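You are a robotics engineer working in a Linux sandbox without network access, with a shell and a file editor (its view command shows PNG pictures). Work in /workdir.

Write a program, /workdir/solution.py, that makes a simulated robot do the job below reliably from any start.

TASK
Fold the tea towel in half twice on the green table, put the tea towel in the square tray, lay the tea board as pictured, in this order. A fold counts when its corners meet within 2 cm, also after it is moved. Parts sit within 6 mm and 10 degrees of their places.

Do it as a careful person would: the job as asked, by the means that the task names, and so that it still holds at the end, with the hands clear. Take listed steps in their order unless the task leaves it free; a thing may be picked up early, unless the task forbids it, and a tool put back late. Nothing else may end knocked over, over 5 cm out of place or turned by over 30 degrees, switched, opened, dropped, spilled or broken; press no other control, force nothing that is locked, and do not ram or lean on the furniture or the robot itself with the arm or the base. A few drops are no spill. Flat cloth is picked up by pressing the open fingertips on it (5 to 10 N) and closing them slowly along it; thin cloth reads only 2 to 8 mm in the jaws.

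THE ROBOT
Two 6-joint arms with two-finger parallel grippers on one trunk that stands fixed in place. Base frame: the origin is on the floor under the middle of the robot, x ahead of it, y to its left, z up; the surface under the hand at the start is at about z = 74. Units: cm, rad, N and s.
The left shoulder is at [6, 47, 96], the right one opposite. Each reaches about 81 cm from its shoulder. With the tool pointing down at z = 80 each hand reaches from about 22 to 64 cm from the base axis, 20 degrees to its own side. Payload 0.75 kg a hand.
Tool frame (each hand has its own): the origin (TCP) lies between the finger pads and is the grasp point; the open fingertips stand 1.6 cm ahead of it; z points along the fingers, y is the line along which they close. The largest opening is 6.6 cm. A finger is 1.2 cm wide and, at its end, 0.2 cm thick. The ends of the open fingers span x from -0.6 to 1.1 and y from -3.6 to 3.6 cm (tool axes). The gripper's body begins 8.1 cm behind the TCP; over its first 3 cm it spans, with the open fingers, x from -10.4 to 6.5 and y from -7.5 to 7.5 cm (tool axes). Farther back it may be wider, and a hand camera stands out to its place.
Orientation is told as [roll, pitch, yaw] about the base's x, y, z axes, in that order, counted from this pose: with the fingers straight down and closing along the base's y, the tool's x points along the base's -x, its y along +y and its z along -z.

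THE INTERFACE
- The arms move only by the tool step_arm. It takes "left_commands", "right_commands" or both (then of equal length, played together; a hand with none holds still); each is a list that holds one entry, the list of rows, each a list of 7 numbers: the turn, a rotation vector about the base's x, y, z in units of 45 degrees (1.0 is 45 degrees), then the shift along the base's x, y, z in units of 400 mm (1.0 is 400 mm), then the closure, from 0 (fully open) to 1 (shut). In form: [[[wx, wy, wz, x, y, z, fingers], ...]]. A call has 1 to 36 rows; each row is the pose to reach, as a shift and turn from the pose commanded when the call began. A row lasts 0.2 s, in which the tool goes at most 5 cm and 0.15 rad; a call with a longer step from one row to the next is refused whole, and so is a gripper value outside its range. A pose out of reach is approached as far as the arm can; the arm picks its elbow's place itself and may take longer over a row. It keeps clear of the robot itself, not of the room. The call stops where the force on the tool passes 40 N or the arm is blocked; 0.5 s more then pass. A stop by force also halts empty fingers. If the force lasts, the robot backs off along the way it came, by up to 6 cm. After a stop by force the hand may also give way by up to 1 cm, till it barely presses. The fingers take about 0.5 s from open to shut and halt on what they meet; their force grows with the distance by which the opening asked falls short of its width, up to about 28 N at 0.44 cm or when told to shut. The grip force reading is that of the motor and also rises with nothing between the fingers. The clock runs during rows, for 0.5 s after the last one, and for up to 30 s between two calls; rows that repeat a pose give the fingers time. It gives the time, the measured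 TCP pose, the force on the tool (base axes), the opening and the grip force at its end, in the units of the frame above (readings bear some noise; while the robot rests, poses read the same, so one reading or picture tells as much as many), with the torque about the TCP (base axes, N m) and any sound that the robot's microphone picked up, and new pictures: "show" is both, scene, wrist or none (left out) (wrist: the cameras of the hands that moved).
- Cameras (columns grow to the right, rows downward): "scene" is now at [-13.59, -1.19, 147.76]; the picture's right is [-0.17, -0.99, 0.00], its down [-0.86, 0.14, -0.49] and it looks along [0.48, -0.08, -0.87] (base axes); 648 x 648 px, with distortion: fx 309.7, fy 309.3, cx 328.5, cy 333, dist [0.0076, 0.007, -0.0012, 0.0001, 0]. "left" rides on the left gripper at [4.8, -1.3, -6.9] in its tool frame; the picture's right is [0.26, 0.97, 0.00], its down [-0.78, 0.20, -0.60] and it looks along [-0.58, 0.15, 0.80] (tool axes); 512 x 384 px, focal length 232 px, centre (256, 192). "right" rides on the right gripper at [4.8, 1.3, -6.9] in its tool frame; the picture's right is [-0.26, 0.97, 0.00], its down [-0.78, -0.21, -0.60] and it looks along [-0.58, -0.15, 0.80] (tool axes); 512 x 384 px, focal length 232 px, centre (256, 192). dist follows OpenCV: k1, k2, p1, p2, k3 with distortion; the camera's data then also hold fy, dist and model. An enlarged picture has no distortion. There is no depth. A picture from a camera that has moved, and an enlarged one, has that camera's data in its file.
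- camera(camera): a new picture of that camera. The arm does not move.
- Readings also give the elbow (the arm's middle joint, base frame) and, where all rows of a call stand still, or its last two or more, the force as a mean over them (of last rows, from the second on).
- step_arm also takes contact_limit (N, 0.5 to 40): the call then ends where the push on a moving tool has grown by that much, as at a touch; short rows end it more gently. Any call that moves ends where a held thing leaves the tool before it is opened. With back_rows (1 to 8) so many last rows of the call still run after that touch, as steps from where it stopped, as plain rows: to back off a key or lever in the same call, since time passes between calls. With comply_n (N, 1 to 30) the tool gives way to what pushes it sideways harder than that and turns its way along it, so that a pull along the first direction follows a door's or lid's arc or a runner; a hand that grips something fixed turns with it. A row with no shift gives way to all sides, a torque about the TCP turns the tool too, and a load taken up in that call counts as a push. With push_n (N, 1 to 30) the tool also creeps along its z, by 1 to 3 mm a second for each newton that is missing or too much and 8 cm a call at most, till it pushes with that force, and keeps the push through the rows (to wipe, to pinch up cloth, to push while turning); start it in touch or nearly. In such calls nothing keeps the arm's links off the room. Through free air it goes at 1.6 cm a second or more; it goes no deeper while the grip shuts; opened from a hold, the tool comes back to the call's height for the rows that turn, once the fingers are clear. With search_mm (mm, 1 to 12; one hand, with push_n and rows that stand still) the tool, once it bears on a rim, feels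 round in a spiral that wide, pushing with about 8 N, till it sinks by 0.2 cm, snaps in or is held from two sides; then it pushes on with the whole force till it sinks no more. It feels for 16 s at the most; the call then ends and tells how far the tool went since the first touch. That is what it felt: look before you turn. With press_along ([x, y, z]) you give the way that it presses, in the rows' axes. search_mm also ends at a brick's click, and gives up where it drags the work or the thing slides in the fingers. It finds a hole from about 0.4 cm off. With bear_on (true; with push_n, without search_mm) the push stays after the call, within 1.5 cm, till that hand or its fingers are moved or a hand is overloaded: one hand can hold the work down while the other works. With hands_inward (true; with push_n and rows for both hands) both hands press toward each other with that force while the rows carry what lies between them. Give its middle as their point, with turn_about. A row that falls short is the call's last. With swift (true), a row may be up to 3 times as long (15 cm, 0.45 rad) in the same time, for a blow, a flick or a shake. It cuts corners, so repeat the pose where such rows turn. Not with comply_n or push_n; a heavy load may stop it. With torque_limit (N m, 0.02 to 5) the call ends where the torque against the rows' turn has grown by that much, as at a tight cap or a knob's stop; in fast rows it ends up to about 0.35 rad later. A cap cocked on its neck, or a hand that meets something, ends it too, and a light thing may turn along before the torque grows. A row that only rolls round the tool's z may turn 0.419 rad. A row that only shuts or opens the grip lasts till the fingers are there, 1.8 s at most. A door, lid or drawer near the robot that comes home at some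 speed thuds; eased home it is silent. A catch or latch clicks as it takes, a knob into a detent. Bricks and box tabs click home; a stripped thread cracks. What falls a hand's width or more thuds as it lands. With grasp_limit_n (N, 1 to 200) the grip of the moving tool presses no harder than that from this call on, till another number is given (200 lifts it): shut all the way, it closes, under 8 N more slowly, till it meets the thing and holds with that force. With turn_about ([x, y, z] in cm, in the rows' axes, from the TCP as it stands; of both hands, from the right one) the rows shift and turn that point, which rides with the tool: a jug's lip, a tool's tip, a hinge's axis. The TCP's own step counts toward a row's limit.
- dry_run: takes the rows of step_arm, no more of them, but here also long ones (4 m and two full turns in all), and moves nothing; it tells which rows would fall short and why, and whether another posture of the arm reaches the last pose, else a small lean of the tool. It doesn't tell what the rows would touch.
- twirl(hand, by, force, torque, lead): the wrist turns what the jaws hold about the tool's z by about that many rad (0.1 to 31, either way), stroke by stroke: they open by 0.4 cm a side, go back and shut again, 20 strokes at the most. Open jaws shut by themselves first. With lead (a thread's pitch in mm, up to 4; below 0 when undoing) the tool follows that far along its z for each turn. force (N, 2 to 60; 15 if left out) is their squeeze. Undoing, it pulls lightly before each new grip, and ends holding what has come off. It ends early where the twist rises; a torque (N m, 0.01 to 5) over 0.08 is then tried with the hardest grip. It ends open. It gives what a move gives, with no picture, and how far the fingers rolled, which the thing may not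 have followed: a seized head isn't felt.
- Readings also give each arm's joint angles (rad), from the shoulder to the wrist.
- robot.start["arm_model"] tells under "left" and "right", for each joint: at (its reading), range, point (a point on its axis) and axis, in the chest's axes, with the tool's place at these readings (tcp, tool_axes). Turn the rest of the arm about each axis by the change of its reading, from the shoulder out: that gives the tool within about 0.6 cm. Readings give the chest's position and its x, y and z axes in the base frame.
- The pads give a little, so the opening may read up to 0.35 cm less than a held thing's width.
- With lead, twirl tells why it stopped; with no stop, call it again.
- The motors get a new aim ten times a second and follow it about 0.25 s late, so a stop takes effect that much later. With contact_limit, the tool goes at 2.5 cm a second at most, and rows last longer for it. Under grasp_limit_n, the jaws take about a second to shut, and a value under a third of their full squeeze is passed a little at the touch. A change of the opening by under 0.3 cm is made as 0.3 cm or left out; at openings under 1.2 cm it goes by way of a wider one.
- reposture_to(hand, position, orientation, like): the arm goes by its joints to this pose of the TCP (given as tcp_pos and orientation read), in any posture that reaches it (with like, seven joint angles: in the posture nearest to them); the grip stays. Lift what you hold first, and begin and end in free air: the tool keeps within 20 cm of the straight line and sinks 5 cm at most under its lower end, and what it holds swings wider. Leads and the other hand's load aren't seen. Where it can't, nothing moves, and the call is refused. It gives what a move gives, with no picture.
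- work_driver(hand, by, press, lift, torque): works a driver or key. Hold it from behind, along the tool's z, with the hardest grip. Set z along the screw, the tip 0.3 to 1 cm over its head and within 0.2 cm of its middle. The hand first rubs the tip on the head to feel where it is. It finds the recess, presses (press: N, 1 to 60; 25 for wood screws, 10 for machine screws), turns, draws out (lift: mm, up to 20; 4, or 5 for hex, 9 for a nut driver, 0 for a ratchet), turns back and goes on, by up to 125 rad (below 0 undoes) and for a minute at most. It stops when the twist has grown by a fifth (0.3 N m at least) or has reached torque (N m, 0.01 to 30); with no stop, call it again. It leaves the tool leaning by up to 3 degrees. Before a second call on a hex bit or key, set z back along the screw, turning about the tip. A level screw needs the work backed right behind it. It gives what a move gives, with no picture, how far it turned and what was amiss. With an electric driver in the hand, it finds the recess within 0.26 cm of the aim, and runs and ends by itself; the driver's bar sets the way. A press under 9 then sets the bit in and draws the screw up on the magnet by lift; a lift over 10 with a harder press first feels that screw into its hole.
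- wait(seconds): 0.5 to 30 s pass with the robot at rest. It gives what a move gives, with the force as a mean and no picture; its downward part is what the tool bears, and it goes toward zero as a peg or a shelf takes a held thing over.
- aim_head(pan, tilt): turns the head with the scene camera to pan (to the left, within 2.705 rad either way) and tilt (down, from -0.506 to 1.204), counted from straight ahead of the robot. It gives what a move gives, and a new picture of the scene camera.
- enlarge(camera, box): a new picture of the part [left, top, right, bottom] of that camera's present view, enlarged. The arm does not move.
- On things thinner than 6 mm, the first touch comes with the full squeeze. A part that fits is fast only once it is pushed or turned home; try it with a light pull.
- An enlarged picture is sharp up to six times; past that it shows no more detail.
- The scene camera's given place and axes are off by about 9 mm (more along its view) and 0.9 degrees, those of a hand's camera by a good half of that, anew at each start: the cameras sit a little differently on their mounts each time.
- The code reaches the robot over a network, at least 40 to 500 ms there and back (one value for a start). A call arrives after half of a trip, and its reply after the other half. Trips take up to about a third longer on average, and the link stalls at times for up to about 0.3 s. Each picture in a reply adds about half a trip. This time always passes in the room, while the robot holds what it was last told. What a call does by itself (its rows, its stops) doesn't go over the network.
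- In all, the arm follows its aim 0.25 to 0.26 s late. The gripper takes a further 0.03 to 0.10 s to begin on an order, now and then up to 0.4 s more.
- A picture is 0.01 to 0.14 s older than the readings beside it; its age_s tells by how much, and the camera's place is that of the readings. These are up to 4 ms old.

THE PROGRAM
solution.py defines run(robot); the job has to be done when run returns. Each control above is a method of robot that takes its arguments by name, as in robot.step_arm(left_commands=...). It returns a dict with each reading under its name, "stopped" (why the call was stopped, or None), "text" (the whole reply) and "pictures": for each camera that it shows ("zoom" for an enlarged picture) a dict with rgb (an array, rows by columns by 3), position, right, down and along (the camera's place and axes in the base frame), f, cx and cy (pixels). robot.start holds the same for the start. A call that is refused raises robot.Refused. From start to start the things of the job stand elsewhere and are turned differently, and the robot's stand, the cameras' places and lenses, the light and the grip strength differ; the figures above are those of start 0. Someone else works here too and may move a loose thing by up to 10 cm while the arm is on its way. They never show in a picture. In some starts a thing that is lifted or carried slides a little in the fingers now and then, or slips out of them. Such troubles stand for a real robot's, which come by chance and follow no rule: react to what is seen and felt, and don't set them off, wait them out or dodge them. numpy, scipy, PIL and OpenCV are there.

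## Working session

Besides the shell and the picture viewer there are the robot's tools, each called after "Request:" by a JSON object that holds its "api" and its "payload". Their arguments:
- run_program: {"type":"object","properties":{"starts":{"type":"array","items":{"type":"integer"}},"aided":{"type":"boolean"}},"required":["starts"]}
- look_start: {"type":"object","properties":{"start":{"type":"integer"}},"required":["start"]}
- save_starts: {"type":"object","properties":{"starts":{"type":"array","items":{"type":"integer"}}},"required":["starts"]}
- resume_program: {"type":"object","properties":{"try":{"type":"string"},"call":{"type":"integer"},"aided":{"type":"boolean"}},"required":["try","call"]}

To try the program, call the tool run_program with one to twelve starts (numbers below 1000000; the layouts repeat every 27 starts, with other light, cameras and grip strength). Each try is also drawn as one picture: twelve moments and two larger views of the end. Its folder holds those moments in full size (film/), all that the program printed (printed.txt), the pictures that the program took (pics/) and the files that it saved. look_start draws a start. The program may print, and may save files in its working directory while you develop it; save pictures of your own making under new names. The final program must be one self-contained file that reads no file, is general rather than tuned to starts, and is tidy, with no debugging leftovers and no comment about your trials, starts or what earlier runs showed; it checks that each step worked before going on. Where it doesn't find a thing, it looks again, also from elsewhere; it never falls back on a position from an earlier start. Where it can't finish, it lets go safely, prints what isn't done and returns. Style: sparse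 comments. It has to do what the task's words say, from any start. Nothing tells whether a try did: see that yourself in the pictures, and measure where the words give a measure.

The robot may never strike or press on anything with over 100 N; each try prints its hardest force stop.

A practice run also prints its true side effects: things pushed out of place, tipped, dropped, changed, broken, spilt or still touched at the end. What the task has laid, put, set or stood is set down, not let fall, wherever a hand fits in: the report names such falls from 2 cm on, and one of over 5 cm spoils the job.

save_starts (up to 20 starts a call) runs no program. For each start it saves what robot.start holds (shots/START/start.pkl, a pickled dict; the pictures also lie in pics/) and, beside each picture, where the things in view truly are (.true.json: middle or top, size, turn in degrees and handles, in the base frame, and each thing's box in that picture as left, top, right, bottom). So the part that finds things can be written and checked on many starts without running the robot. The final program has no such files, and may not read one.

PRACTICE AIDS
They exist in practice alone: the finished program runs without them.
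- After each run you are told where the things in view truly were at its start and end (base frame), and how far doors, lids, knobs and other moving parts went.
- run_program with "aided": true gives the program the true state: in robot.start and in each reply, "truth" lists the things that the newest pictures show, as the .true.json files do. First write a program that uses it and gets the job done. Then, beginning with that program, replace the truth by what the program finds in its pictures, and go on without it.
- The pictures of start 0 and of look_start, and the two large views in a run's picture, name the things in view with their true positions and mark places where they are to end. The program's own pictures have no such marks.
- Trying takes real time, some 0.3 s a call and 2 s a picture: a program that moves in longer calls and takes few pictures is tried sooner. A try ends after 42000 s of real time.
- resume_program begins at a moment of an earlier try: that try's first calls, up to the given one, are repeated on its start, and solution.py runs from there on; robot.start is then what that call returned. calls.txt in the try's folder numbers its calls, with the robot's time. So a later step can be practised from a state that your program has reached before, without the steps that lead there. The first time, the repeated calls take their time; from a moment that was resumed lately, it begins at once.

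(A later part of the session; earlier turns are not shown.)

```bash
cd /workdir; cat src/b_board.py src/c_things.py
```

```text
# ---------------------------------------------------------------- the tea board, also the calibration target

BOARD_SIZE = np.array([20.0, 30.0])
DECK = TABLE + 1.6
POT_RING = np.array([0.0, 8.8])
STAND_RINGS = np.array([[0.0, -3.0], [4.8, -10.0], [-4.8, -10.0]])


def board_marks():
    """Points and tangents along the board's four rings and four slots, in its own frame."""
    angles = np.linspace(0, 2 * np.pi, 48, endpoint=False)
    points, tangents = [], []
    for centre, radius in [(POT_RING, 3.138)] + [(ring, 3.235) for ring in STAND_RINGS]:
        points.append(at(centre + radius * heading(angles), DECK + 0.13))
        tangents.append(at(heading(angles + np.pi / 2), 0.0))
    for k in range(4):
        points.append(at(np.c_[np.linspace(-6.3, 6.3, 10), np.full(10, 1.4 + k)], DECK + 0.01))
        tangents.append(np.tile([1.0, 0.0, 0.0], (10, 1)))
    return np.vstack(points), np.vstack(tangents)


MARKS, MARK_TANGENTS = board_marks()
ON_RING = np.arange(len(MARKS)) < 4 * 48


def on_board(board, points):
    """From the frame of a thing at (x, y, yaw) to the base frame."""
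    points = np.asarray(points, float)
    n = points.shape[-1]
    return points @ rz(board[2])[:n, :n].T + at(board, 0.0)[:n]


def probe_marks(view, board, reach):
    """Find the dark line nearest to each mark: its pixel, its normal, and whether it shows."""
    rgb = view.rgb.astype(np.float32)
    green = cv2.GaussianBlur(rgb[..., 1], (0, 0), 0.6) + 4
    level = np.log(green)
    wood = ((rgb[..., 0] > 1.2 * rgb[..., 2]) & (rgb[..., 1] > 18) & (rgb[..., 1] > 0.53 * rgb[..., 0]))
    wood = wood.astype(np.float32)
    points = on_board(board, MARKS)
    pixels = view.project(points)
    normals = unit(view.project(on_board(board, MARKS + 0.01 * MARK_TANGENTS)) - pixels)[:, ::-1] * [1, -1]
    scale = view.pixels_per_cm(points)[:, None]
    steps, width = np.linspace(-reach, reach, 81) * scale, 0.3 * scale + 1

    def across(image, offsets):
        return sample(image, pixels[:, None] + offsets[..., None] * normals[:, None])

    ridge = (np.minimum(across(level, steps - width), across(level, steps + width))
             - sum(across(level, steps + k * width / 3) for k in (-1, 0, 1)) / 3)
    ridge *= np.minimum(across(wood, steps - width), across(wood, steps + width))
    found = np.take_along_axis(steps, ridge.argmax(1)[:, None], 1)
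    for _ in range(2):
        offsets = found + np.linspace(-1, 1, 21) * width
        profile = across(green, offsets) + 1e-3
        ground = profile[:, :1] + (profile[:, -1:] - profile[:, :1]) * np.linspace(0, 1, 21)
        dark = np.clip(0.9 - profile / ground, 1e-9, None)
        found = (dark * offsets).sum(1, keepdims=True) / dark.sum(1, keepdims=True)
    return pixels + found * normals, normals, (ridge.max(1) > 0.22) & view.inside(pixels, 4)


def ring_votes(view, grid):
    rgb = grid.rectify(view, view.rgb, DECK + 0.13).astype(np.float32) + 4
    rgb = cv2.GaussianBlur(rgb, (0, 0), 0.7)
    redness = np.log(rgb[..., 0] / rgb[..., 1]) - 0.5 * np.log(rgb[..., 1])
    size = int(1.1 / grid.step) | 1
    thin = cv2.morphologyEx(redness, cv2.MORPH_TOPHAT, np.ones((size, size), np.uint8))
    thin = np.minimum(thin, 0.6) * (rgb[..., 0] > 1.3 * rgb[..., 1])
    return grid.ring_mean(thin, 2.85, 3.5) - grid.ring_mean(thin, 1.0, 2.4)


def search_board(view, grid, yaws):
    """The (x, y, yaw) at which the four rings show best, and how well."""
    votes = ring_votes(view, grid)
    best, board = -1.0, None
    for yaw in yaws:
        shifts = on_board([0, 0, yaw], np.vstack([POT_RING, STAND_RINGS])) / grid.step
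        total = sum(cv2.warpAffine(votes, np.c_[np.eye(2), -shift[::-1]], grid.shape[::-1]) for shift in shifts)
        if total.max() > best:
            best, board = total.max(), np.append(grid.peak(total), yaw)
    return board, best


def fit_marks(moved, size):
    """Fit the parameters of moved(x) -> (view, board) to the marks; gives them and their covariance."""
    x = np.zeros(size)
    for reach in (1.0, 0.7, 0.5, 0.4, 0.3, 0.25):
        view, board = moved(x)
        pixels, normals, seen = probe_marks(view, board, reach)
        seen &= ON_RING | (reach < 0.45)
        if seen.sum() < 30:
            return None

        def misfit(x):
            camera, place = moved(x)
            return ((camera.project(on_board(place, MARKS[seen])) - pixels[seen]) * normals[seen]).sum(1)

        scale = np.median(view.pixels_per_cm(on_board(board, MARKS)))
        fit = least_squares(misfit, x, loss="soft_l1" if reach > 0.45 else "cauchy", f_scale=0.2 * reach * scale)
        x = fit.x
    if np.sum(np.abs(fit.fun) < 0.07 * scale) < 70:
        return None
    return x, np.linalg.inv(fit.jac.T @ fit.jac + 1e-6 * np.eye(size)) * (0.05 * scale) ** 2


def camera_on_board(view, board):
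    """Pose of a camera in the board's frame, from the marks alone, with its covariance."""
    centre, origin = at([0, 0], DECK), np.zeros(3)
    grid, yaws = Grid(board[:2] - 26, board[:2] + 26, 0.2), board[2] + np.radians(np.arange(-12, 13, 3))
    sight = unit(at(board, DECK) - view.position)
    across = unit(np.cross(sight, UP))
    tilts = [turn(nod * across + roll * sight) for nod in np.linspace(-0.14, 0.14, 9) for roll in (-0.07, 0, 0.07)]
    guesses = [view.placed(view.position, tilt @ view.axes) for tilt in tilts]
    found = [(guess, *search_board(guess, grid, yaws)) for guess in guesses]
    for guess, seen, _ in sorted(found, key=lambda entry: -entry[2])[:3]:
        position, axes = rz(-seen[2]) @ (guess.position - at(seen, 0.0)), rz(-seen[2]) @ guess.axes

        def moved(x):
            return view.placed(centre + turn(x[:3]) @ (position - centre) + x[3:], turn(x[:3]) @ axes), origin

        fit = fit_marks(moved, 6)
        if fit is not None:
            camera = moved(fit[0])[0]
            lever = np.eye(6)
            lever[3:, :3] = np.cross(np.eye(3), camera.position - centre).T
            return camera.position, camera.axes, lever @ fit[1] @ lever.T
    return None


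def adjust(rig, sightings, board):
    """Solve for the errors of both arms and all cameras, and for the board's place."""
    spread = np.r_[ARM_SPREAD, ARM_SPREAD, [0.015] * 3, [1.0] * 3, 5.0, 5.0, 0.3]
    usual = np.r_[ARM_USUAL, ARM_USUAL, np.zeros(9)]
    part = {"left": slice(0, 18), "right": slice(18, 36), "scene": slice(36, 42)}
    jitter = np.diag([0.001] * 3 + [0.03] * 3) ** 2
    weights = [np.linalg.cholesky(np.linalg.inv(cov + jitter)).T for _, _, (_, _, cov) in sightings]

    def misfit(x):
        place, out = board + x[42:], [(x - usual) / spread]
        for (camera, view, (position, axes, _)), weight in zip(sightings, weights):
            p, a = rig.true_camera(camera, view, x[part[camera]])
            back = rz(-place[2])
            out.append(weight @ np.r_[turn_vector(back @ a @ axes.T), back @ (p - at(place, 0.0)) - position])
        return np.concatenate(out)

    fit = least_squares(misfit, usual, x_scale=spread)
    rig.errors = {hand: fit.x[part[hand]] for hand in HANDS}
    rig.head_errors = fit.x[part["scene"]]
    return board + fit.x[42:], norm(fit.fun[45:].reshape(-1, 6))


def facing(position, target, off_axis, spin):
    """Tool axes that show the hand camera a target at an angle from the fingers."""
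    sight = unit(target - position - 7 * UP)
    return turn(sight * spin) @ rz(angle_of(sight)) @ ry(off_axis - np.arccos(-sight[2])) @ FINGERS_DOWN


# Per view: x, y (for the right hand from the board), z, the angle off the fingers, the roll about the line of sight.
CALIBRATION_VIEWS = [
    {"left": (30, 8, 100, 0.25, -0.6), "right": (6, 2, 100, 0.2, -1.0)},
    {"left": (50, 35, 99, 0.4, -1.1), "right": (-19, 6, 96, 0.6, -1.1)},
    {"left": (26, 39, 105, 0.4, 0.5), "right": (-19, 12, 93, 0.2, -0.3)},
    {"left": (51, 6, 102, 0.5, 0.9), "right": (-11, -11, 93, 0.2, 0.7)},
    {"left": (28, 6, 100, 0.6, 1.2), "right": (4, -13, 99, 0.2, 0.8)},
]


def calibrate(rig, panorama):
    """Look at the board with all cameras from several postures; gives the board's place."""
    board, _ = search_board(panorama, Grid(*WORK_AREA, 0.2), np.radians(np.arange(0, 360, 3)))
    sighting = camera_on_board(panorama, board)
    if sighting is None:
        raise Trouble("the tea board is not in sight")
    sightings = [("scene", panorama, sighting)]
    for views in CALIBRATION_VIEWS:
        goals = {}
        for hand, (x, y, z, off_axis, spin) in views.items():
            position = at(np.array([x, y]) + (board[:2] if hand == "right" else 0), z)
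            goals[hand] = [(position, facing(position, at(board, DECK), off_axis, spin), JAW)]
        rig.move(goals)
        for hand in HANDS:
            known = any(camera == hand for camera, _, _ in sightings)
            view = rig.raw_look(hand, on_board(board, MARKS), 4 if known else 12)
            sighting = camera_on_board(rig.calibrated(hand, view), board)
            if sighting is not None:
                sightings.append((hand, view, sighting))
        board, misfits = adjust(rig, sightings, board)
    while misfits.max() > 8 and len(sightings) > 9:
        sightings.pop(1 + int(np.argmax(misfits[1:])))
        board, misfits = adjust(rig, sightings, board)
    if misfits.max() > 8 or any(sum(camera == hand for camera, _, _ in sightings) < 4 for hand in HANDS):
        raise Trouble("the views of the tea board do not agree")
    return board


# ---------------------------------------------------------------- finding the tea things

@dataclass(frozen=True)
class Kind:
    name: str
    count: int
    outline: tuple  # as (radius, height)
    rims: tuple     # circular edges, as (radius, height)
    face: str       # the tone inside the first rim
    grip: float     # height at which the fingers hold it
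    depth: float    # how far the fingertips go past that
    width: float    # between the fingers there
    sink: float     # how deep it sits in its place

    @property
    def radius(self):
        return max(radius for radius, _ in self.outline)

    @property
    def height(self):
        return self.outline[-1][1]

    @property
    def span(self):
        return 6.6 if self is POT else self.radius

    def jaws(self, clearance=1.2):
        """The opening that leaves the fingers clear of it; the pot is held from inside its mouth."""
        return 0.6 if self is POT else min(JAW, self.width + 2 * clearance)


STAND = Kind("cup stand", 3, ((2.85, 0), (2.85, 1.15)), ((2.85, 1.15), (1.83, 1.15)), "clay",
             grip=0.85, depth=0.4, width=5.7, sink=0.3)
CUP = Kind("cup", 3, ((1.55, 0), (2.45, 1.5), (2.7, 4.0)), ((2.7, 4.0), (2.42, 4.0)), "white",
           grip=3.6, depth=1.4, width=5.4, sink=0.4)
POT = Kind("pot", 1, ((2.5, 0), (3.25, 1.2), (3.4, 2.5), (3.15, 3.6), (2.35, 5.6)), ((2.05, 5.6),), "dark clay",
           grip=5.6, depth=1.3, width=2.2, sink=0.3)
INFUSER = Kind("infuser", 1, ((1.75, 0), (2.4, 3.55)), ((2.4, 3.55), (1.54, 3.55)), "steel",
               grip=3.45, depth=0.8, width=4.8, sink=3.35)
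LID = Kind("lid", 1, ((1.4, 0), (2.5, 0.5), (2.5, 0.7), (0.7, 3.0)), ((2.5, 0.7),), "clay",
           grip=2.4, depth=0.65, width=1.4, sink=0.5)
KINDS = (POT, CUP, INFUSER, STAND, LID)
# The centre lines of the pot's handle and spout, as (distance from the axis toward the handle, height, radius).
POT_LIMBS = (np.array([[3.0, 4.35, 0.4], [4.1, 4.55, 0.4], [5.1, 4.75, 0.4], [5.9, 4.3, 0.4], [6.15, 3.3, 0.4],
                       [5.9, 2.4, 0.4], [5.1, 1.95, 0.4], [3.4, 1.65, 0.4]]),
             np.array([[-3.4, 2.7, 0.8], [-4.6, 3.2, 0.65], [-5.2, 4.2, 0.45], [-5.55, 5.0, 0.35]]))
CIRCLE = heading(np.linspace(0, 2 * np.pi, 72, endpoint=False))


@dataclass(eq=False)
class Thing:
    kind: Kind
    foot: np.ndarray
    yaw: float = 0.0
    proof: float = 0.0


def fill_hull(mask, pixels, value=1):
    hull = cv2.convexHull(np.round(np.reshape(pixels, (-1, 2))).astype(np.int32))
    cv2.fillConvexPoly(mask, hull, value)
    return mask


def silhouette(view, thing):
    mask = np.zeros(view.rgb.shape[:2], np.uint8)
    fill_hull(mask, view.project(thing.foot + np.vstack([at(r * CIRCLE, z) for r, z in thing.kind.outline])))
    for limb in POT_LIMBS if thing.kind is POT else ():
        points = thing.foot + at(limb[:, :1] * heading(thing.yaw), limb[:, 1])
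        discs = view.project(points)[:, None] + (limb[:, 2] * view.pixels_per_cm(points))[:, None, None] * CIRCLE
        for k in range(len(limb) - 1):
            fill_hull(mask, discs[k:k + 2])
    return mask


def fit_rims(view, kind, guess, reach):
    """The foot near a guess at which a kind's rims show best, and the share of them that shows."""
    step, n = 0.04, int(reach / 0.04)
    half = n + int(kind.rims[0][0] / step) + 3
    grid = Grid(guess[:2] - half * step, guess[:2] + (half + 0.5) * step, step)
    pixel = 1 / step / view.pixels_per_cm(guess)
    blur = max(0.7, 0.6 * pixel)
    plane = cv2.GaussianBlur(grid.rectify(view, view.levels, guess[2] + kind.rims[0][1]), (0, 0), blur)
    dx, dy = (slope * np.float32(np.hypot(blur, 1.2 * pixel)) for slope in np.gradient(plane, axis=(0, 1)))
    xx, xy, yy = (dx * dx).sum(-1), (dx * dy).sum(-1), (dy * dy).sum(-1)
    votes = []
    for radius, _ in kind.rims:
        for c, s in CIRCLE.tolist():
            i, j = round(half - n + radius * c / step), round(half - n + radius * s / step)
            window = np.s_[i:i + 2 * n + 1, j:j + 2 * n + 1]
            across = np.abs(c * c * xx[window] + 2 * c * s * xy[window] + s * s * yy[window])
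            edge = np.maximum(np.sqrt(across) - 2 * np.sqrt(np.abs(xx[window] + yy[window] - across)), 0)
            votes.append(edge / (edge + 0.08))
    score = cv2.GaussianBlur(np.mean(votes, 0), (0, 0), 1.0)
    i, j = np.unravel_index(np.argmax(score), score.shape)
    return guess + [(i - n) * step, (j - n) * step, 0], np.mean(np.array(votes)[:, i, j] > 0.25)


def pot_yaw(view, foot):
    pixel, pad = view.project(foot + 3 * UP), 9 * view.pixels_per_cm(foot)
    (left, top), (right, bottom) = np.maximum(pixel - pad, 0).astype(int), (pixel + pad).astype(int)
    part = View(view.rgb[top:bottom, left:right], view.f, view.centre - [left, top], view.position, view.axes)
    red, light, blue = np.moveaxis(view.levels[top:bottom, left:right], -1, 0)
    worth = np.clip((red + blue - 2 * light - 0.22) / 0.15, -1, 1) * (red - light > 0.2) - (red - light < 0.1)

    def best(yaws):
        return max(yaws, key=lambda yaw: (worth * silhouette(part, Thing(POT, foot, yaw))).sum())

    return best(best(np.radians(np.arange(0, 360, 5))) + np.radians(np.arange(-4, 5)))


def find(view, kind, low, high, floor):
    """Things of a kind that stand at a height within a box, the best shown first."""
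    grid = Grid(np.subtract(low, 4), np.add(high, 4), 0.2)
    edge, height = kind.rims[0]
    face = grid.rectify(view, view.tones[kind.face], floor + height)
    match = grid.ring_mean(face, 0, edge - 0.25) - 0.65 * grid.ring_mean(face, edge + 0.3, edge + 1.0)
    match = cv2.GaussianBlur(match, (0, 0), 1.5) * np.all((grid.xy >= low) & (grid.xy <= high), -1)
    found = []
    for _ in range(15):
        if match.max() < 0.4:
            break
        guess = at(grid.peak(match), floor)
        match[norm(grid.xy - guess[:2]) < 3.0] = 0
        foot, proof = fit_rims(view, kind, guess, 0.8)
        if proof > 0.4:
            found.append(Thing(kind, foot, pot_yaw(view, foot) if kind is POT else 0.0, proof))
    return sorted(found, key=lambda thing: -thing.proof)
```

```bash
cd /workdir; cat src/d_scene.py src/e_porter.py
```

```text
# ---------------------------------------------------------------- what stands where

TRAY_SIZE = np.array([21.5, 21.5])
TRAY_FLOOR, TRAY_RIM, BOARD_RIM = TABLE + 0.5, TABLE + 3.0, TABLE + 2.2
SQUARE = np.array([[1.0, 1.0], [-1.0, 1.0], [-1.0, -1.0], [1.0, -1.0]]) / 2
FOLDING_SIZE = np.array([36.0, 33.0])
MAP = Grid(*WORK_AREA, 0.4)
OWN_BODY = 82.3 * (MAP.xy[..., 0] < 18.3)


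def within(place, size, xy):
    return np.all(np.abs((xy[..., :2] - place[:2]) @ rz(place[2])[:2, :2]) <= size / 2, -1)


def enclosing_box(points):
    """Place (x, y, yaw) and size of the least rectangle round some points, with its shorter side first."""
    centre, size, degrees = cv2.minAreaRect(np.float32(points))
    return np.append(centre, np.radians(degrees + 90 * (size[0] > size[1]))), np.sort(size)


def wooden_box(view, size):
    grid = Grid(*WORK_AREA, 0.15)
    wood = grown(shrunk(grid.rectify(view, view.tones["wood"], TABLE + 1.3) > 0.5, 1), 1)
    broad = grown(shrunk(ndimage.binary_fill_holes(grown(wood, 3)), 17), 22)
    for part in (wood & broad, wood):
        labels, _ = ndimage.label(grown(part, 3))
        for label in np.flatnonzero(np.bincount(labels[part]) * grid.step ** 2 > 100):
            place, sides = enclosing_box(grid.outline(part & (labels == label)))
            if np.all((sides > size - 1.5) & (sides < size + 3.5)):
                return place
    return None


def towel_patch(view, grid, others, ground, z):
    """The cells that the towel covers: its checks, and the white between them."""
    cloth, blue, navy, lit = (ground & (grid.rectify(view, view.tones[tone] * ~others, z) > 0.5)
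                              for tone in ("cloth", "blue", "navy", "lit"))
    checked = np.min([grid.ring_mean(mask, 0, 4.5) for mask in (navy, blue & ~navy & lit, cloth & ~blue)], 0)
    if checked.max() < 0.07:
        return np.zeros(grid.shape, bool)
    speck = 0.25 / grid.step
    near = grid.distance_to(grown(shrunk(blue, speck), speck)) < 2.2
    labels, _ = ndimage.label(near & shrunk(grown(cloth, speck), speck))
    totals = np.bincount(labels[checked > checked.max() / 2])
    return ndimage.binary_fill_holes(labels == 1 + np.argmax(totals[1:]))


class Scene:
    """The board, the tray, the tea things, the towel and whatever else is in the way, as last seen."""

    def __init__(self, rig, board, view):
        self.rig, self.board, self.tray = rig, board, None
        self.board_box = wooden_box(view, BOARD_SIZE)
        self.loose, self.laid = [], []
        self.study(view)

    def survey(self):
        self.rig.park()
        self.study(self.rig.calibrated("scene", self.rig.raw_panorama()))

    def study(self, view):
        self.view = view
        self.follow_board(wooden_box(view, BOARD_SIZE))
        tray = wooden_box(view, TRAY_SIZE)
        self.tray = self.tray if tray is None else tray
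        if self.tray is None:
            raise Trouble("the tray is not in sight")
        self.loose = []
        known = self.spot(view, *WORK_AREA)
        self.ground = self.table_top(view)
        self.towel = towel_patch(view, MAP, known, self.ground, TABLE + 0.3)
        for place, size, top in ((self.board, BOARD_SIZE, BOARD_RIM), (self.tray, TRAY_SIZE, TRAY_RIM)):
            box = on_board(place, SQUARE * (size + 0.6))
            known |= fill_hull(np.zeros(known.shape, np.uint8), view.project(np.r_[at(box, TABLE), at(box, top)])) > 0
        self.map_clutter(view, known)

    def follow_board(self, box):
        if box is None or self.board_box is None:
            return
        turned = wrap(2 * (box[2] - self.board_box[2])) / 2
        if norm(box[:2] - self.board_box[:2]) > 0.4 or abs(turned) > 0.03:
            motion = np.append(box[:2], turned)
            for thing in self.laid:
                thing.foot = on_board(motion, thing.foot - at(self.board_box, 0.0))
                thing.yaw += turned
            self.board = np.append(on_board(motion, self.board[:2] - self.board_box[:2]), self.board[2] + turned)
            self.board_box = box

    def missing(self, kind):
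        return kind.count - sum(thing.kind is kind for thing in self.loose + self.laid)

    def pixels_of_things(self, view):
        pixels = np.zeros(view.rgb.shape[:2], bool)
        for thing in self.laid + self.loose:
            pixels |= silhouette(view, thing) > 0
        return pixels

    def spot(self, view, low, high):
        """Add the things that a view shows and that are not known yet; gives the pixels of all known ones."""
        known = self.pixels_of_things(view)
        found = [thing for kind in KINDS if self.missing(kind) for thing in find(view, kind, low, high, TABLE)]
        for thing in found:
            thing.proof -= 0.15 * (thing.kind is LID)
        for thing in sorted(found, key=lambda thing: -thing.proof):
            pixels = silhouette(view, thing) > 0
            if thing.proof > 0.6 and self.missing(thing.kind) and known[pixels].mean() < 0.5:
                rim = thing.kind.rims[0][1]
                raised = at(view.on_plane(view.project(thing.foot + rim * UP), DECK + rim), DECK)
                if within(self.board, BOARD_SIZE, raised):
                    thing.foot = raised
                self.loose.append(thing)
                known |= pixels
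        return grown(known, 3)

    def table_top(self, view):
        green = shrunk(MAP.rectify(view, view.tones["green"] * view.tones["lit"], TABLE) > 0.5, 2)
        labels, _ = ndimage.label(green)
        green &= np.bincount(labels[green], minlength=labels.max() + 1)[labels] > 300
        top = np.argwhere(grown(green, 2) | within(self.board, BOARD_SIZE, MAP.xy))[:, ::-1]
        return fill_hull(np.zeros(MAP.shape, np.uint8), top) > 0

    def front_edge(self, y):
        column = MAP.index([0, y])[1]
        return MAP.xy[np.argmax(self.ground[:, column]), column, 0]

    def map_clutter(self, view, known):
        """The heights of unknown things, as far as their silhouettes allow."""
        strange = np.float32(grown(shrunk((view.tones["green"] == 0) & ~known, 2), 2))
        column = shrunk(self.ground, 3) & (MAP.rectify(view, view.tones["seen"], TABLE) > 0.5)
        rise = np.zeros(MAP.shape)
        for height in np.arange(0.3, 16):
            column &= MAP.rectify(view, 1 - strange, TABLE + height) < 0.5
            rise += column
        self.clutter = TABLE + np.where(grown(self.towel, 2), 0, np.where(rise > 15, 30, np.minimum(rise, 8)))

    def floor(self, xy):
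        if within(self.board, BOARD_SIZE, xy):
            return DECK
        return TRAY_FLOOR if within(self.tray, TRAY_SIZE, xy) else TABLE

    def heights(self, without=(), towel=4.0):
        heights = TABLE + self.towel * np.minimum(0.5 + MAP.distance_to(~self.towel), towel)
        heights = np.max([heights, self.clutter, OWN_BODY], 0)
        for place, size, rim, floor in ((self.board, BOARD_SIZE, BOARD_RIM, DECK),
                                        (self.tray, TRAY_SIZE, TRAY_RIM, TRAY_FLOOR)):
            level = np.where(within(place, size - 1.8, MAP.xy), floor, rim)
            heights = np.maximum(heights, level * within(place, size, MAP.xy))
        for thing in self.loose + self.laid:
            if thing not in without:
                heights = np.maximum(heights, np.maximum(body_heights(thing), limb_heights(thing)))
        return heights

    def folding_place(self):
        """The middle of the patch of table that suits both hands best and needs the least clearing."""
        window = tuple(int(side / MAP.step) | 1 for side in FOLDING_SIZE[::-1])
        blocked = (self.heights(self.loose, towel=0) > TABLE) | ~self.ground
        cost = 300 * (1 - cv2.blur(np.float32(~blocked), window, borderType=cv2.BORDER_CONSTANT))
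        cost += 0.2 * np.abs(MAP.xy[..., 0] - 44) + 0.1 * np.abs(MAP.xy[..., 1])
        for thing in self.loose:
            cost += 0.5 * within(at(thing.foot, 0.0), FOLDING_SIZE + 2 * thing.kind.span, MAP.xy)
        return MAP.peak(-cv2.GaussianBlur(cost, (0, 0), 1.5))


def body_heights(thing):
    radii, heights = np.array(thing.kind.outline[::-1]).T
    widest = np.argmax(radii) + 1
    distance = norm(MAP.xy - thing.foot[:2])
    return (thing.foot[2] + np.interp(distance, radii[:widest], heights[:widest])) * (distance < radii.max())


def limb_heights(thing):
    limbs = thing.kind is POT and within(np.append(thing.foot[:2], thing.yaw), np.array([13.0, 1.2]), MAP.xy)
    return (thing.foot[2] + 5.3) * limbs * np.ones(MAP.shape)


# ---------------------------------------------------------------- planning grasps and ways

LEANS = np.radians([0, 10, 20, 30, 38, 45, 50, 55, 60])
YAWS = np.radians(np.arange(0, 360, 10))


@cache
def gripper_points(opening):
    """Points on the gripper's hull in tool axes, each with how far it lies behind the fingertips."""
    points = [[x, side * (opening / 2 + y), TIP - back] for back in (0, 0.7, 1.4, 2.2, 3.5, 5, 6.5, 8) for side in (1, -1)
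              for x in (-0.6 - 0.1 * back, 0, 0.6 + 0.22 * back) for y in (0, 0.3 + 0.33 * back)]
    points += [[x, y, -6.4] for x in (3.0, 6.5) for y in (-2.5, 0, 2.5)]
    points += [[x, y, z] for x in (-3.5, 0, 3.5) for y in (-7.5, -5.2, 5.2, 7.5) for z in (-8.1, -12)]
    points += [[x, y, z] for z, back in ((-8.1, -10.4), (-10.7, -10.4), (-13.3, -12.3), (-16, -12.3))
               for x in np.linspace(back, 6.5, 8) for y in (-3.3, 0, 3.3)]
    points += [[x, y, z] for x in (-5, 0, 5) for y in (-4, 0, 4) for z in (-19, -22.5)]
    return np.array(points), np.minimum(TIP - np.array(points)[:, 2], 9)


class Room:
    """Tells how far the gripper stays from a map of heights."""

    def __init__(self, heights):
        self.levels = TABLE + np.r_[np.arange(0, 10, 0.25), 20]
        self.gaps = np.stack([MAP.distance_to(heights > level + 0.01) for level in self.levels]) - MAP.step / 2

    def spare(self, position, axes, opening):
        points, back = gripper_points(opening)
        points = position + points @ axes.T
        level = np.searchsorted(self.levels, points[:, 2] + 0.05 - 0.1 * back) - 1
        gaps = self.gaps[(np.maximum(level, 0), *MAP.index(points))]
        return np.where((level < 0) & (back > 2), -1, gaps - 0.08 * back).min()


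def grasp_pose(thing, lean, yaw):
    kind, axes = thing.kind, tool(yaw, lean, yaw)
    height = kind.grip + (0.1 if kind is POT else 0.3) * np.sin(lean)
    return thing.foot + height * UP + (kind.depth - TIP) * axes[:, 2], axes


def grasp_costs(hand, thing, room):
    """What each grasp costs, by lean and by yaw from the thing's own; infinite if blocked or out of reach."""
    costs = np.full((len(LEANS), len(YAWS)), np.inf)
    distance = norm((thing.foot - SHOULDER[hand])[:2])
    off = np.abs(wrap(thing.yaw + YAWS - bearing(hand, thing.foot)))
    for row, lean in enumerate(LEANS):
        near_enough = np.hypot(distance - 22 * np.sin(lean) * np.cos(off), 20 * np.sin(lean) * np.sin(off)) < 60
        for column in np.flatnonzero(near_enough & (off < (1.5 if row and distance > 40 else 2.7))):
            position, axes = grasp_pose(thing, lean, thing.yaw + YAWS[column])
            spare = room.spare(position, axes, thing.kind.jaws())
            effort = strain(hand, position, axes) if spare > 0.1 else 1
            if effort < 1:
                costs[row, column] = 1.5 * effort ** 2 + 3 * max(0, 1 - spare) + 0.15 * off[column]
    return costs + LEANS[:, None] * (1.5 if thing.kind in (CUP, INFUSER, LID) else 2.5)


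@dataclass
class Plan:
    cost: float
    hand: str
    lean: float
    taking: float   # the hand's yaw from the thing's own, where it is taken and where it is set down
    setting: float


def best_plan(kind, taking, setting):
    """Join the grasp costs of both hands at two places. The pot keeps its yaw in the hand."""
    plans = []
    for hand in HANDS:
        if kind is POT:
            total = taking[hand] + setting[hand]
            row, first = np.unravel_index(np.argmin(total), total.shape)
            last = first
        else:
            total = taking[hand].min(1) + setting[hand].min(1)
            row = np.argmin(total)
            first, last = np.argmin(taking[hand][row]), np.argmin(setting[hand][row])
        plans.append(Plan(total.min(), hand, LEANS[row], YAWS[first], YAWS[last]))
    return min(plans, key=lambda plan: plan.cost)


def shortest_way(cost, start, end):
    """The cheapest way over the map, smoothed, in steps of about 1 cm."""
    cost = cost[::2, ::2]
    node = np.arange(cost.size).reshape(cost.shape)
    pairs = [(node[:-1], node[1:]), (node[:, :-1], node[:, 1:]), (node[:-1, :-1], node[1:, 1:]),
             (node[:-1, 1:], node[1:, :-1])]
    a, b = (np.concatenate([pair[k].ravel() for pair in pairs]) for k in (0, 1))
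    xy = MAP.xy[::2, ::2].reshape(-1, 2)
    graph = coo_matrix((norm(xy[a] - xy[b]) * (cost.flat[a] + cost.flat[b]), (a, b)), shape=(cost.size,) * 2)
    first, last = (np.argmin(norm(xy - point[:2])) for point in (start, end))
    onward = dijkstra(graph, directed=False, indices=last, return_predecessors=True)[1]
    nodes = [first]
    while nodes[-1] != last:
        nodes.append(onward[nodes[-1]])
    way = np.vstack([start[:2], xy[nodes][1:-1], end[:2]])
    straight = np.linspace(way[0], way[-1], len(way))
    way[1:-1] = (straight + ndimage.gaussian_filter1d(way - straight, 1.5, axis=0))[1:-1]
    return way


def carry_route(scene, thing, place, plan):
    """Waypoints that keep a held thing low, round what stands in the way where that is possible."""
    hand, kind = plan.hand, thing.kind
    heights = scene.heights([thing], towel=6.5).astype(np.float32)
    tall = heights > TABLE + 20
    heights[tall] = TABLE
    radius = norm(MAP.xy - SHOULDER[hand][:2])
    ends = [norm((end.foot - SHOULDER[hand])[:2]) for end in (thing, place)]
    awkward = np.maximum(radius - max(*ends, 55), 0) + np.maximum(min(*ends, 27 + 20 * np.sin(plan.lean)) - radius, 0)
    rise = cv2.dilate(heights, disc((kind.span + 2.4) / MAP.step)) - TABLE
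    awkward += 3 * np.maximum(13 - MAP.distance_to(tall), 0) + 2 * ~shrunk(scene.ground, 6)
    way = shortest_way(1 + 0.3 * rise ** 2 + 5 * awkward, thing.foot, place.foot)
    offs = [wrap(end.yaw + yaw - bearing(hand, end.foot)) for end, yaw in ((thing, plan.taking), (place, plan.setting))]
    count = int(max(len(way) / 3.2, abs(offs[1] - offs[0]) / 0.1)) + 2
    way = np.stack([np.interp(np.linspace(0, len(way) - 1, count), np.arange(len(way)), v) for v in way.T], 1)
    padded = cv2.dilate(heights, disc(1.2 / MAP.step))
    body = np.vstack([at(radius * CIRCLE[::4], 0.0) for radius in np.arange(0.1, kind.radius + 0.2, 0.7)])
    poses, needs = [], []
    for xy, off in zip(way, np.linspace(*offs, count)):
        yaw = bearing(hand, xy) + off
        position, axes = grasp_pose(Thing(kind, at(xy, 0.0)), plan.lean, yaw)
        points = [at(xy, 0.0) + body, position + gripper_points(kind.width)[0] @ axes.T]
        for limb in POT_LIMBS if kind is POT else ():
            points.append(at(xy + limb[:, :1] * heading(yaw - plan.taking), limb[:, 1] - 0.8))
        points = np.vstack(points)
        poses.append((position, axes))
        needs.append(np.max(padded[MAP.index(points)] - points[:, 2]) + 1.7)
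    needs = ndimage.maximum_filter1d(needs, 3)
    needs = np.max([need - 2.5 * np.abs(np.arange(count) - k) for k, need in enumerate(needs)], 0)
    return [(position + need * UP, axes, None) for (position, axes), need in zip(poses, needs)]
```

```bash
cd /workdir; cat src/f_hands.py src/i_main.py
```

```text
# ---------------------------------------------------------------- moving the tea things

CRUISE = TABLE + 13.5
LOOK_BACK = 6.5


def other(hand):
    return HANDS[1 - HANDS.index(hand)]


def sits(thing, place):
    """Whether a thing stands in its place, and level: the rims of one that leans do not show well."""
    return thing.proof > 0.68 and norm(thing.foot - place.foot) < 0.42 and abs(wrap(thing.yaw - place.yaw)) < 0.125


class Porter:
    """Picks up the tea things and sets them down."""

    def __init__(self, rig, scene):
        self.rig, self.scene = rig, scene
        self.lost = {kind: np.zeros((len(LEANS), 1)) for kind in KINDS}

    def options(self, thing, place, room=None):
        """Grasp costs for a thing as if it stood at a place."""
        under = [laid for laid in self.scene.laid if norm((laid.foot - place.foot)[:2]) < 1.5]
        room = room or Room(self.scene.heights([thing, *under]))
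        return {hand: grasp_costs(hand, place, room) + self.lost[thing.kind] for hand in HANDS}

    def free_spots(self, thing, cost, count):
        """The best places for a thing on the bare table, by a map of costs."""
        span = thing.kind.span
        gap = MAP.distance_to(self.scene.heights([thing]) > TABLE) - span
        cost = cost + 4 * np.maximum(2.6 - gap, 0) ** 2
        cost[(gap < 1.4) | (MAP.distance_to(~self.scene.ground) < thing.kind.radius + 2.8)] = np.inf
        for _ in range(count):
            if cost.min() == np.inf:
                return
            xy = MAP.peak(-cost)
            yield Thing(thing.kind, at(xy, TABLE), thing.yaw)
            cost[norm(MAP.xy - xy) < 3.5] = np.inf

    def stepping_stones(self, thing, taking, setting):
        """Stops on the table on the way to a place, each with the cost of the whole way and the plan to get there."""
        room = Room(self.scene.heights([thing]))
        takers = [hand for hand in HANDS if np.isfinite(taking[hand]).any()]
        if not takers:
            return
        far = [np.min([norm(MAP.xy - SHOULDER[hand][:2]) for hand in hands], 0) for hands in (takers, ["right"])]
        cost = sum(np.abs(np.clip(reach, 40, 54) - reach) for reach in far) + 0.05 * norm(MAP.xy - thing.foot[:2])
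        for spot in self.free_spots(thing, cost, 10):
            there = self.options(thing, spot, room)
            for steps in range(0, len(YAWS), 2) if thing.kind is POT else [0]:
                turned = {hand: np.roll(costs, -steps, 1) for hand, costs in there.items()}
                first, second = best_plan(thing.kind, taking, turned), best_plan(thing.kind, turned, setting)
                stop = Thing(thing.kind, spot.foot, spot.yaw + YAWS[steps])
                yield first.cost + second.cost + 0.03 * norm(spot.foot - thing.foot) + 1.0, stop, first

    def workable(self, thing, place, plan):
        return plan.cost < np.inf and all(strain(plan.hand, position, axes) < 1.1
                                          for position, axes, _ in carry_route(self.scene, thing, place, plan))

    def next_leg(self, thing, place):
        """Where a thing goes next on its way to a place, and by which plan; None if there is no way."""
        taking, setting = self.options(thing, thing), self.options(thing, place)
        direct = best_plan(thing.kind, taking, setting)
        if direct.cost < 3.5 and self.workable(thing, place, direct):
            return place, direct
        legs = [(direct.cost, place, direct), *self.stepping_stones(thing, taking, setting)]
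        for cost, stop, plan in sorted(legs, key=lambda leg: leg[0])[:60]:
            if cost < np.inf and self.workable(thing, stop, plan):
                return stop, plan
        return None

    def fly(self, hand, position, axes, opening):
        """Bring an empty hand to a pose from above, with the other hand out of the way."""
        rig = self.rig
        if norm(rig.position(other(hand)) - PARK[other(hand)]) > 5:
            rig.park([other(hand)])
        here, top = rig.position(hand), max(CRUISE, position[2] + 1.5)
        way = [(at(here, top), None, None)] if here[2] < top - 1 else []
        rig.move({hand: way + [(at(position, top), axes, opening), (position, None, None)]})

    def observe(self, hand, thing):
        """A thing as the hand's camera sees it near where it should be, or None."""
        kind = thing.kind
        view = self.rig.look(hand, thing.foot + kind.rims[0][1] * UP, kind.span + 1.5)
        foot, proof = fit_rims(view, kind, thing.foot, 1.2)
        return replace(thing, foot=foot, proof=proof) if proof > 0.55 else None

    def approach(self, hand, position, axes, back, entry, tolerance):
        """Come to a pose against the direction back, lined up before the last stretch, the entry."""
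        rig = self.rig
        for attempt in range(3):
            for gap in (1.3, 0.7, 0.3):
                if rig.go(hand, position + (entry + gap) * back, axes, rows=2, speed=2.0):
                    return False
                error = rig.position(hand) - position - (entry + gap) * back
                lined_up = norm(np.cross(error, back)) < tolerance * (1 + attempt / 2 + (gap < 0.5) / 2)
                if lined_up and gap < 1 and abs(error @ back) < 0.25:
                    break
            if lined_up:
                break
            rig.go(hand, position + (entry + 2.2) * back, axes)
        else:
            return False
        for gap in (entry / 2, 0.0) if entry > 2 else (0.0,):
            if rig.go(hand, position + gap * back, axes, rows=2, speed=0.7):
                return False
        if (rig.position(hand) - position) @ back > 0.15:
            rig.go(hand, position, axes)
        return abs((rig.position(hand) - position) @ back) < 0.45

    def let_go(self, hand, kind):
        position, axes = self.rig.pose(hand)
        self.rig.move({hand: [(None, None, kind.jaws(0.6))] * 2 + [
            (position - 2 * axes[:, 2], None, None), (position - LOOK_BACK * axes[:, 2], None, kind.jaws())]}, rows=2)

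    def holds(self, hand, kind):
        return -0.75 < self.rig.opening(hand) - kind.width < (0.9 if kind is POT else 0.45)

    def take(self, thing, plan):
        rig, hand, kind = self.rig, plan.hand, thing.kind
        yaw = thing.yaw + plan.taking
        position, axes = grasp_pose(thing, plan.lean, yaw)
        self.fly(hand, position - LOOK_BACK * axes[:, 2], axes, kind.jaws())
        seen = self.observe(hand, thing)
        if seen is None:
            return False
        thing.foot = seen.foot
        position, axes = grasp_pose(thing, plan.lean, yaw)
        entry = kind.height - kind.grip + kind.depth + kind.radius * np.sin(plan.lean) / 2
        if self.approach(hand, position, axes, -axes[:, 2], entry, 0.2):
            rig.move({hand: [(None, None, kind.width + 1.5 if kind is POT else 0.0)] * 2}, grasp_limit_n=20)
            if self.holds(hand, kind):
                return True
        self.lost[kind][LEANS == plan.lean] += 0.7
        self.let_go(hand, kind)
        return False

    def in_hand(self, hand, kind, foot):
        """Where a held thing's foot really is, given where it should be."""
        view = self.rig.look(hand, foot + kind.rims[0][1] * UP, kind.rims[0][0] + 1.0)
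        seen, proof = fit_rims(view, kind, foot, 0.7)
        return seen if proof > 0.4 else foot

    def travel(self, hand, kind, route):
        """Follow a route with a thing in the hand, on from where a stop comes; tells whether the thing got through."""
        for _ in range(3):
            stopped = self.rig.move({hand: route[:1] + route}, speed=3.4)
            if not stopped or not self.holds(hand, kind):
                break
            route = route[np.argmin([norm(position - self.rig.position(hand)) for position, _, _ in route]):]
        return not stopped and self.holds(hand, kind)

    def set_down(self, hand, place, axes, offset):
        """Lower a held thing into its place; on the board its seat in the fingers is looked at first."""
        rig, kind = self.rig, place.kind
        seated = place.foot[2] > TABLE
        entry, drop = kind.sink * seated, 0.6 * (kind is INFUSER and seated)
        for attempt in range(3):
            if attempt:
                rig.go(hand, place.foot + (entry + 2.2) * UP - axes @ offset, axes)
            if seated:
                position, held = rig.pose(hand)
                offset = held.T @ (self.in_hand(hand, kind, position + held @ offset) - position)
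            if self.approach(hand, place.foot + drop * UP - axes @ offset, axes, UP, entry - drop, 0.12 if seated else 0.6):
                return True
            if not self.holds(hand, kind):
                break
        return False

    def carry(self, thing, place, plan):
        """Take a thing to a place. Tells whether it was seen there in the end; the scene is kept up to date."""
        rig, hand, kind = self.rig, plan.hand, thing.kind
        if not self.take(thing, plan):
            return False
        position, axes = rig.pose(hand)
        offset = axes.T @ (thing.foot - position) * [1, 0, 1]
        route = carry_route(self.scene, thing, place, plan)
        goal, axes = grasp_pose(place, plan.lean, place.yaw + plan.setting)
        hover = goal + (kind.sink * (place.foot[2] > TABLE) + 2.2) * UP
        route += [(at(hover, max(hover[2] + 0.8, route[-1][0][2])), None, None), (hover, None, None)]
        arrived = self.travel(hand, kind, route)
        if not (arrived and self.set_down(hand, place, axes, offset)):
            self.lost[kind][LEANS == plan.lean] += 0.7
            if self.holds(hand, kind):
                foot = rig.position(hand) + rig.axes(hand) @ offset
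                floor = place.foot[2] if arrived else self.scene.floor(foot)
                rig.go(hand, rig.position(hand) - (foot[2] - floor) * UP, speed=0.5, contact_limit=12)
        self.let_go(hand, kind)
        seen = self.observe(hand, place) if arrived else None
        if seen is not None:
            thing.foot, thing.proof = seen.foot, seen.proof
            if kind is POT:
                rig.park()
                view = rig.look("scene", thing.foot + 3 * UP, 11)
                thing.yaw = pot_yaw(view, fit_rims(view, POT, thing.foot, 0.6)[0])
        return seen is not None

    def bring(self, thing, place):
        """Carry a thing to a place, by stops on the table if need be."""
        for _ in range(4):
            leg = self.next_leg(thing, place)
            if leg is None or not self.carry(thing, *leg):
                return False
            if leg[0] is place:
                return True
        return False

    def ease(self, thing):
        return min(costs.min() for costs in self.options(thing, thing).values())

    def set_aside(self, thing, keep_out):
        """Move a thing to a free spot of the table outside an area."""
        taking, room = self.options(thing, thing), Room(self.scene.heights([thing]))
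        takers = [hand for hand in HANDS if np.isfinite(taking[hand]).any()]
        if not takers:
            return False
        reach = np.min([norm(MAP.xy - SHOULDER[hand][:2]) for hand in takers], 0)
        margin = MAP.distance_to(keep_out) - thing.kind.span
        cost = np.abs(np.clip(reach, 28, 56) - reach) + 0.05 * norm(MAP.xy - thing.foot[:2]) + np.maximum(4 - margin, 0)
        legs = []
        for rank, spot in enumerate(self.free_spots(thing, np.where(margin > 0.5, cost, np.inf), 10)):
            plan = best_plan(thing.kind, taking, self.options(thing, spot, room))
            legs.append((plan.cost + 0.3 * rank, spot, plan))
        for _, spot, plan in sorted(legs, key=lambda leg: leg[0]):
            if self.workable(thing, spot, plan):
                return self.carry(thing, spot, plan)
        return False

    def make_way(self, thing):
        """Move the nearest neighbour that can be taken away from a thing that cannot."""
        for neighbour in sorted(self.scene.loose, key=lambda near: norm(near.foot - thing.foot))[1:4]:
            if self.ease(neighbour) < np.inf:
                return self.set_aside(neighbour, norm(MAP.xy - thing.foot[:2]) < 13)
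        return False

    def standing_in(self, area):
        gap = MAP.distance_to(area)
        return [thing for thing in self.scene.loose if gap[MAP.index(thing.foot)] < thing.kind.span - 0.3]

    def clear(self, area):
        """Take the tea things off an area of the table."""
        for _ in range(16):
            inside = self.standing_in(area)
            if not inside:
                return
            thing = min(inside, key=self.ease)
            if self.ease(thing) < np.inf:
                self.set_aside(thing, area)
            elif not self.make_way(thing):
                return
            self.scene.survey()

    def search(self):
        """Look over the table with the hands' cameras for things that the head does not see."""
        for hand, side in (("right", -1), ("left", 1)):
            for x, y in ((30, 22), (30, 52), (48, 50), (48, 20), (36, 0)):
                if not any(self.scene.missing(kind) for kind in KINDS):
                    return
                position = np.array([x, side * y, TABLE + 27])
                self.fly(hand, position, facing(position, at([x + 18, side * y], TABLE), 0.65, 0.0), JAW)
                view = self.rig.calibrated(hand, self.rig.raw_look(hand, position - 27 * UP, 60))
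                self.scene.spot(view, [x - 5, side * y - 22], [x + 38, side * y + 22])

    def inspect(self, thing):
        """Look at a thing on the board from close by; tells whether it is still there."""
        top = thing.foot + thing.kind.height * UP
        axes = reaching("right", top + 6 * UP, bearing("right", top))
        self.fly("right", top - (DECK + 10.5 - top[2]).clip(6.5, None) * axes[:, 2], axes, JAW)
        seen = self.observe("right", thing)
        if seen is None or norm(seen.foot - thing.foot) > 0.6:
            return False
        thing.foot = seen.foot
        return True

    def vacancy(self):
        """The next place to fill, in the leaflet's order, and the thing under it; None if the board is laid."""
        board = self.scene.board
        laid = {kind: [thing for thing in self.scene.laid if thing.kind is kind] for kind in KINDS}
        rings = sorted(at(on_board(board, STAND_RINGS), DECK), key=lambda ring: -norm(ring - SHOULDER["right"]))
        places = [(Thing(STAND, ring), None) for ring in rings]
        places += [(Thing(CUP, stand.foot + 0.8 * UP), stand) for stand in laid[STAND]]
        places += [(Thing(POT, at(on_board(board, POT_RING), DECK), board[2]), None)]
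        places += [(Thing(INFUSER, pot.foot + 2.2 * UP), pot) for pot in laid[POT]]
        places += [(Thing(LID, infuser.foot + 2.85 * UP), infuser) for infuser in laid[INFUSER]]
        return next(((place, base) for place, base in places
                     if all(norm(thing.foot - place.foot) > 1.5 for thing in laid[place.kind])), None)

    def review(self):
        """Look over the table, and from close by at what does not show where it was laid."""
        scene = self.scene
        scene.survey()
        for thing in list(scene.laid):
            if all(norm(above.foot[:2] - thing.foot[:2]) > 1.5 or above.foot[2] <= thing.foot[2] for above in scene.laid):
                foot, proof = fit_rims(scene.view, thing.kind, thing.foot, 0.8)
                if (proof < 0.45 or norm(foot - thing.foot) > 0.6) and not self.inspect(thing):
                    scene.laid.remove(thing)
                    scene.survey()

    def lay_board(self):
        """Fill place after place; what does not sit well goes back to the table and is laid anew."""
        scene = self.scene
        for _ in range(24):
            self.review()
            if not self.vacancy():
                return
            if not any(thing.kind is self.vacancy()[0].kind for thing in scene.loose):
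                self.search()
            place, base = self.vacancy()
            choice = [(self.ease(thing) + 0.03 * norm(thing.foot - place.foot), thing)
                      for thing in scene.loose if thing.kind is place.kind]
            cost, thing = min(choice, key=lambda entry: entry[0], default=(np.inf, None))
            if cost == np.inf:
                if thing is not None:
                    self.make_way(thing)
            elif self.bring(thing, place):
                if sits(thing, place):
                    scene.loose.remove(thing)
                    scene.laid.append(thing)
                elif self.set_aside(thing, within(scene.board, BOARD_SIZE, MAP.xy)) and base is not None:
                    self.inspect(base)
        raise Trouble(f"a {self.vacancy()[0].kind.name} could not be put in its place")


# ---------------------------------------------------------------- the job

HEAD_AIMS = ((-0.08, 0.87), (-0.2, 0.92), (0.03, 0.8))


def look_round(rig):
    """Calibrate on the tea board and map the table; where that fails, again with the head turned otherwise."""
    for pan, tilt in HEAD_AIMS:
        rig.park()
        rig.aim_head(pan, tilt)
        try:
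            panorama = rig.raw_panorama()
            return Scene(rig, calibrate(rig, panorama), rig.calibrated("scene", panorama))
        except Trouble as trouble:
            failure = trouble
    raise failure


def give_up(rig):
    """Lower whatever a hand still grips till it touches, and let go."""
    for hand in HANDS:
        if rig.closure[hand] == 1:
            rig.go(hand, at(rig.position(hand), TABLE + 2.5), contact_limit=15)
            rig.go(hand, opening=min(JAW, rig.opening(hand) + 2), rows=3)


def run(robot):
    rig = Rig(robot)
    undone = ["fold the towel twice and put it in the tray", "lay the tea board"]
    try:
        scene = look_round(rig)
        porter = Porter(rig, scene)
        for step in (Folder(rig, scene, porter).fold_and_stow, porter.lay_board):
            step()
            undone.pop(0)
    except (Trouble, robot.Refused) as trouble:
        print(f"Not done: {'; '.join(undone)} ({trouble}).")
        give_up(rig)
    rig.park()
```

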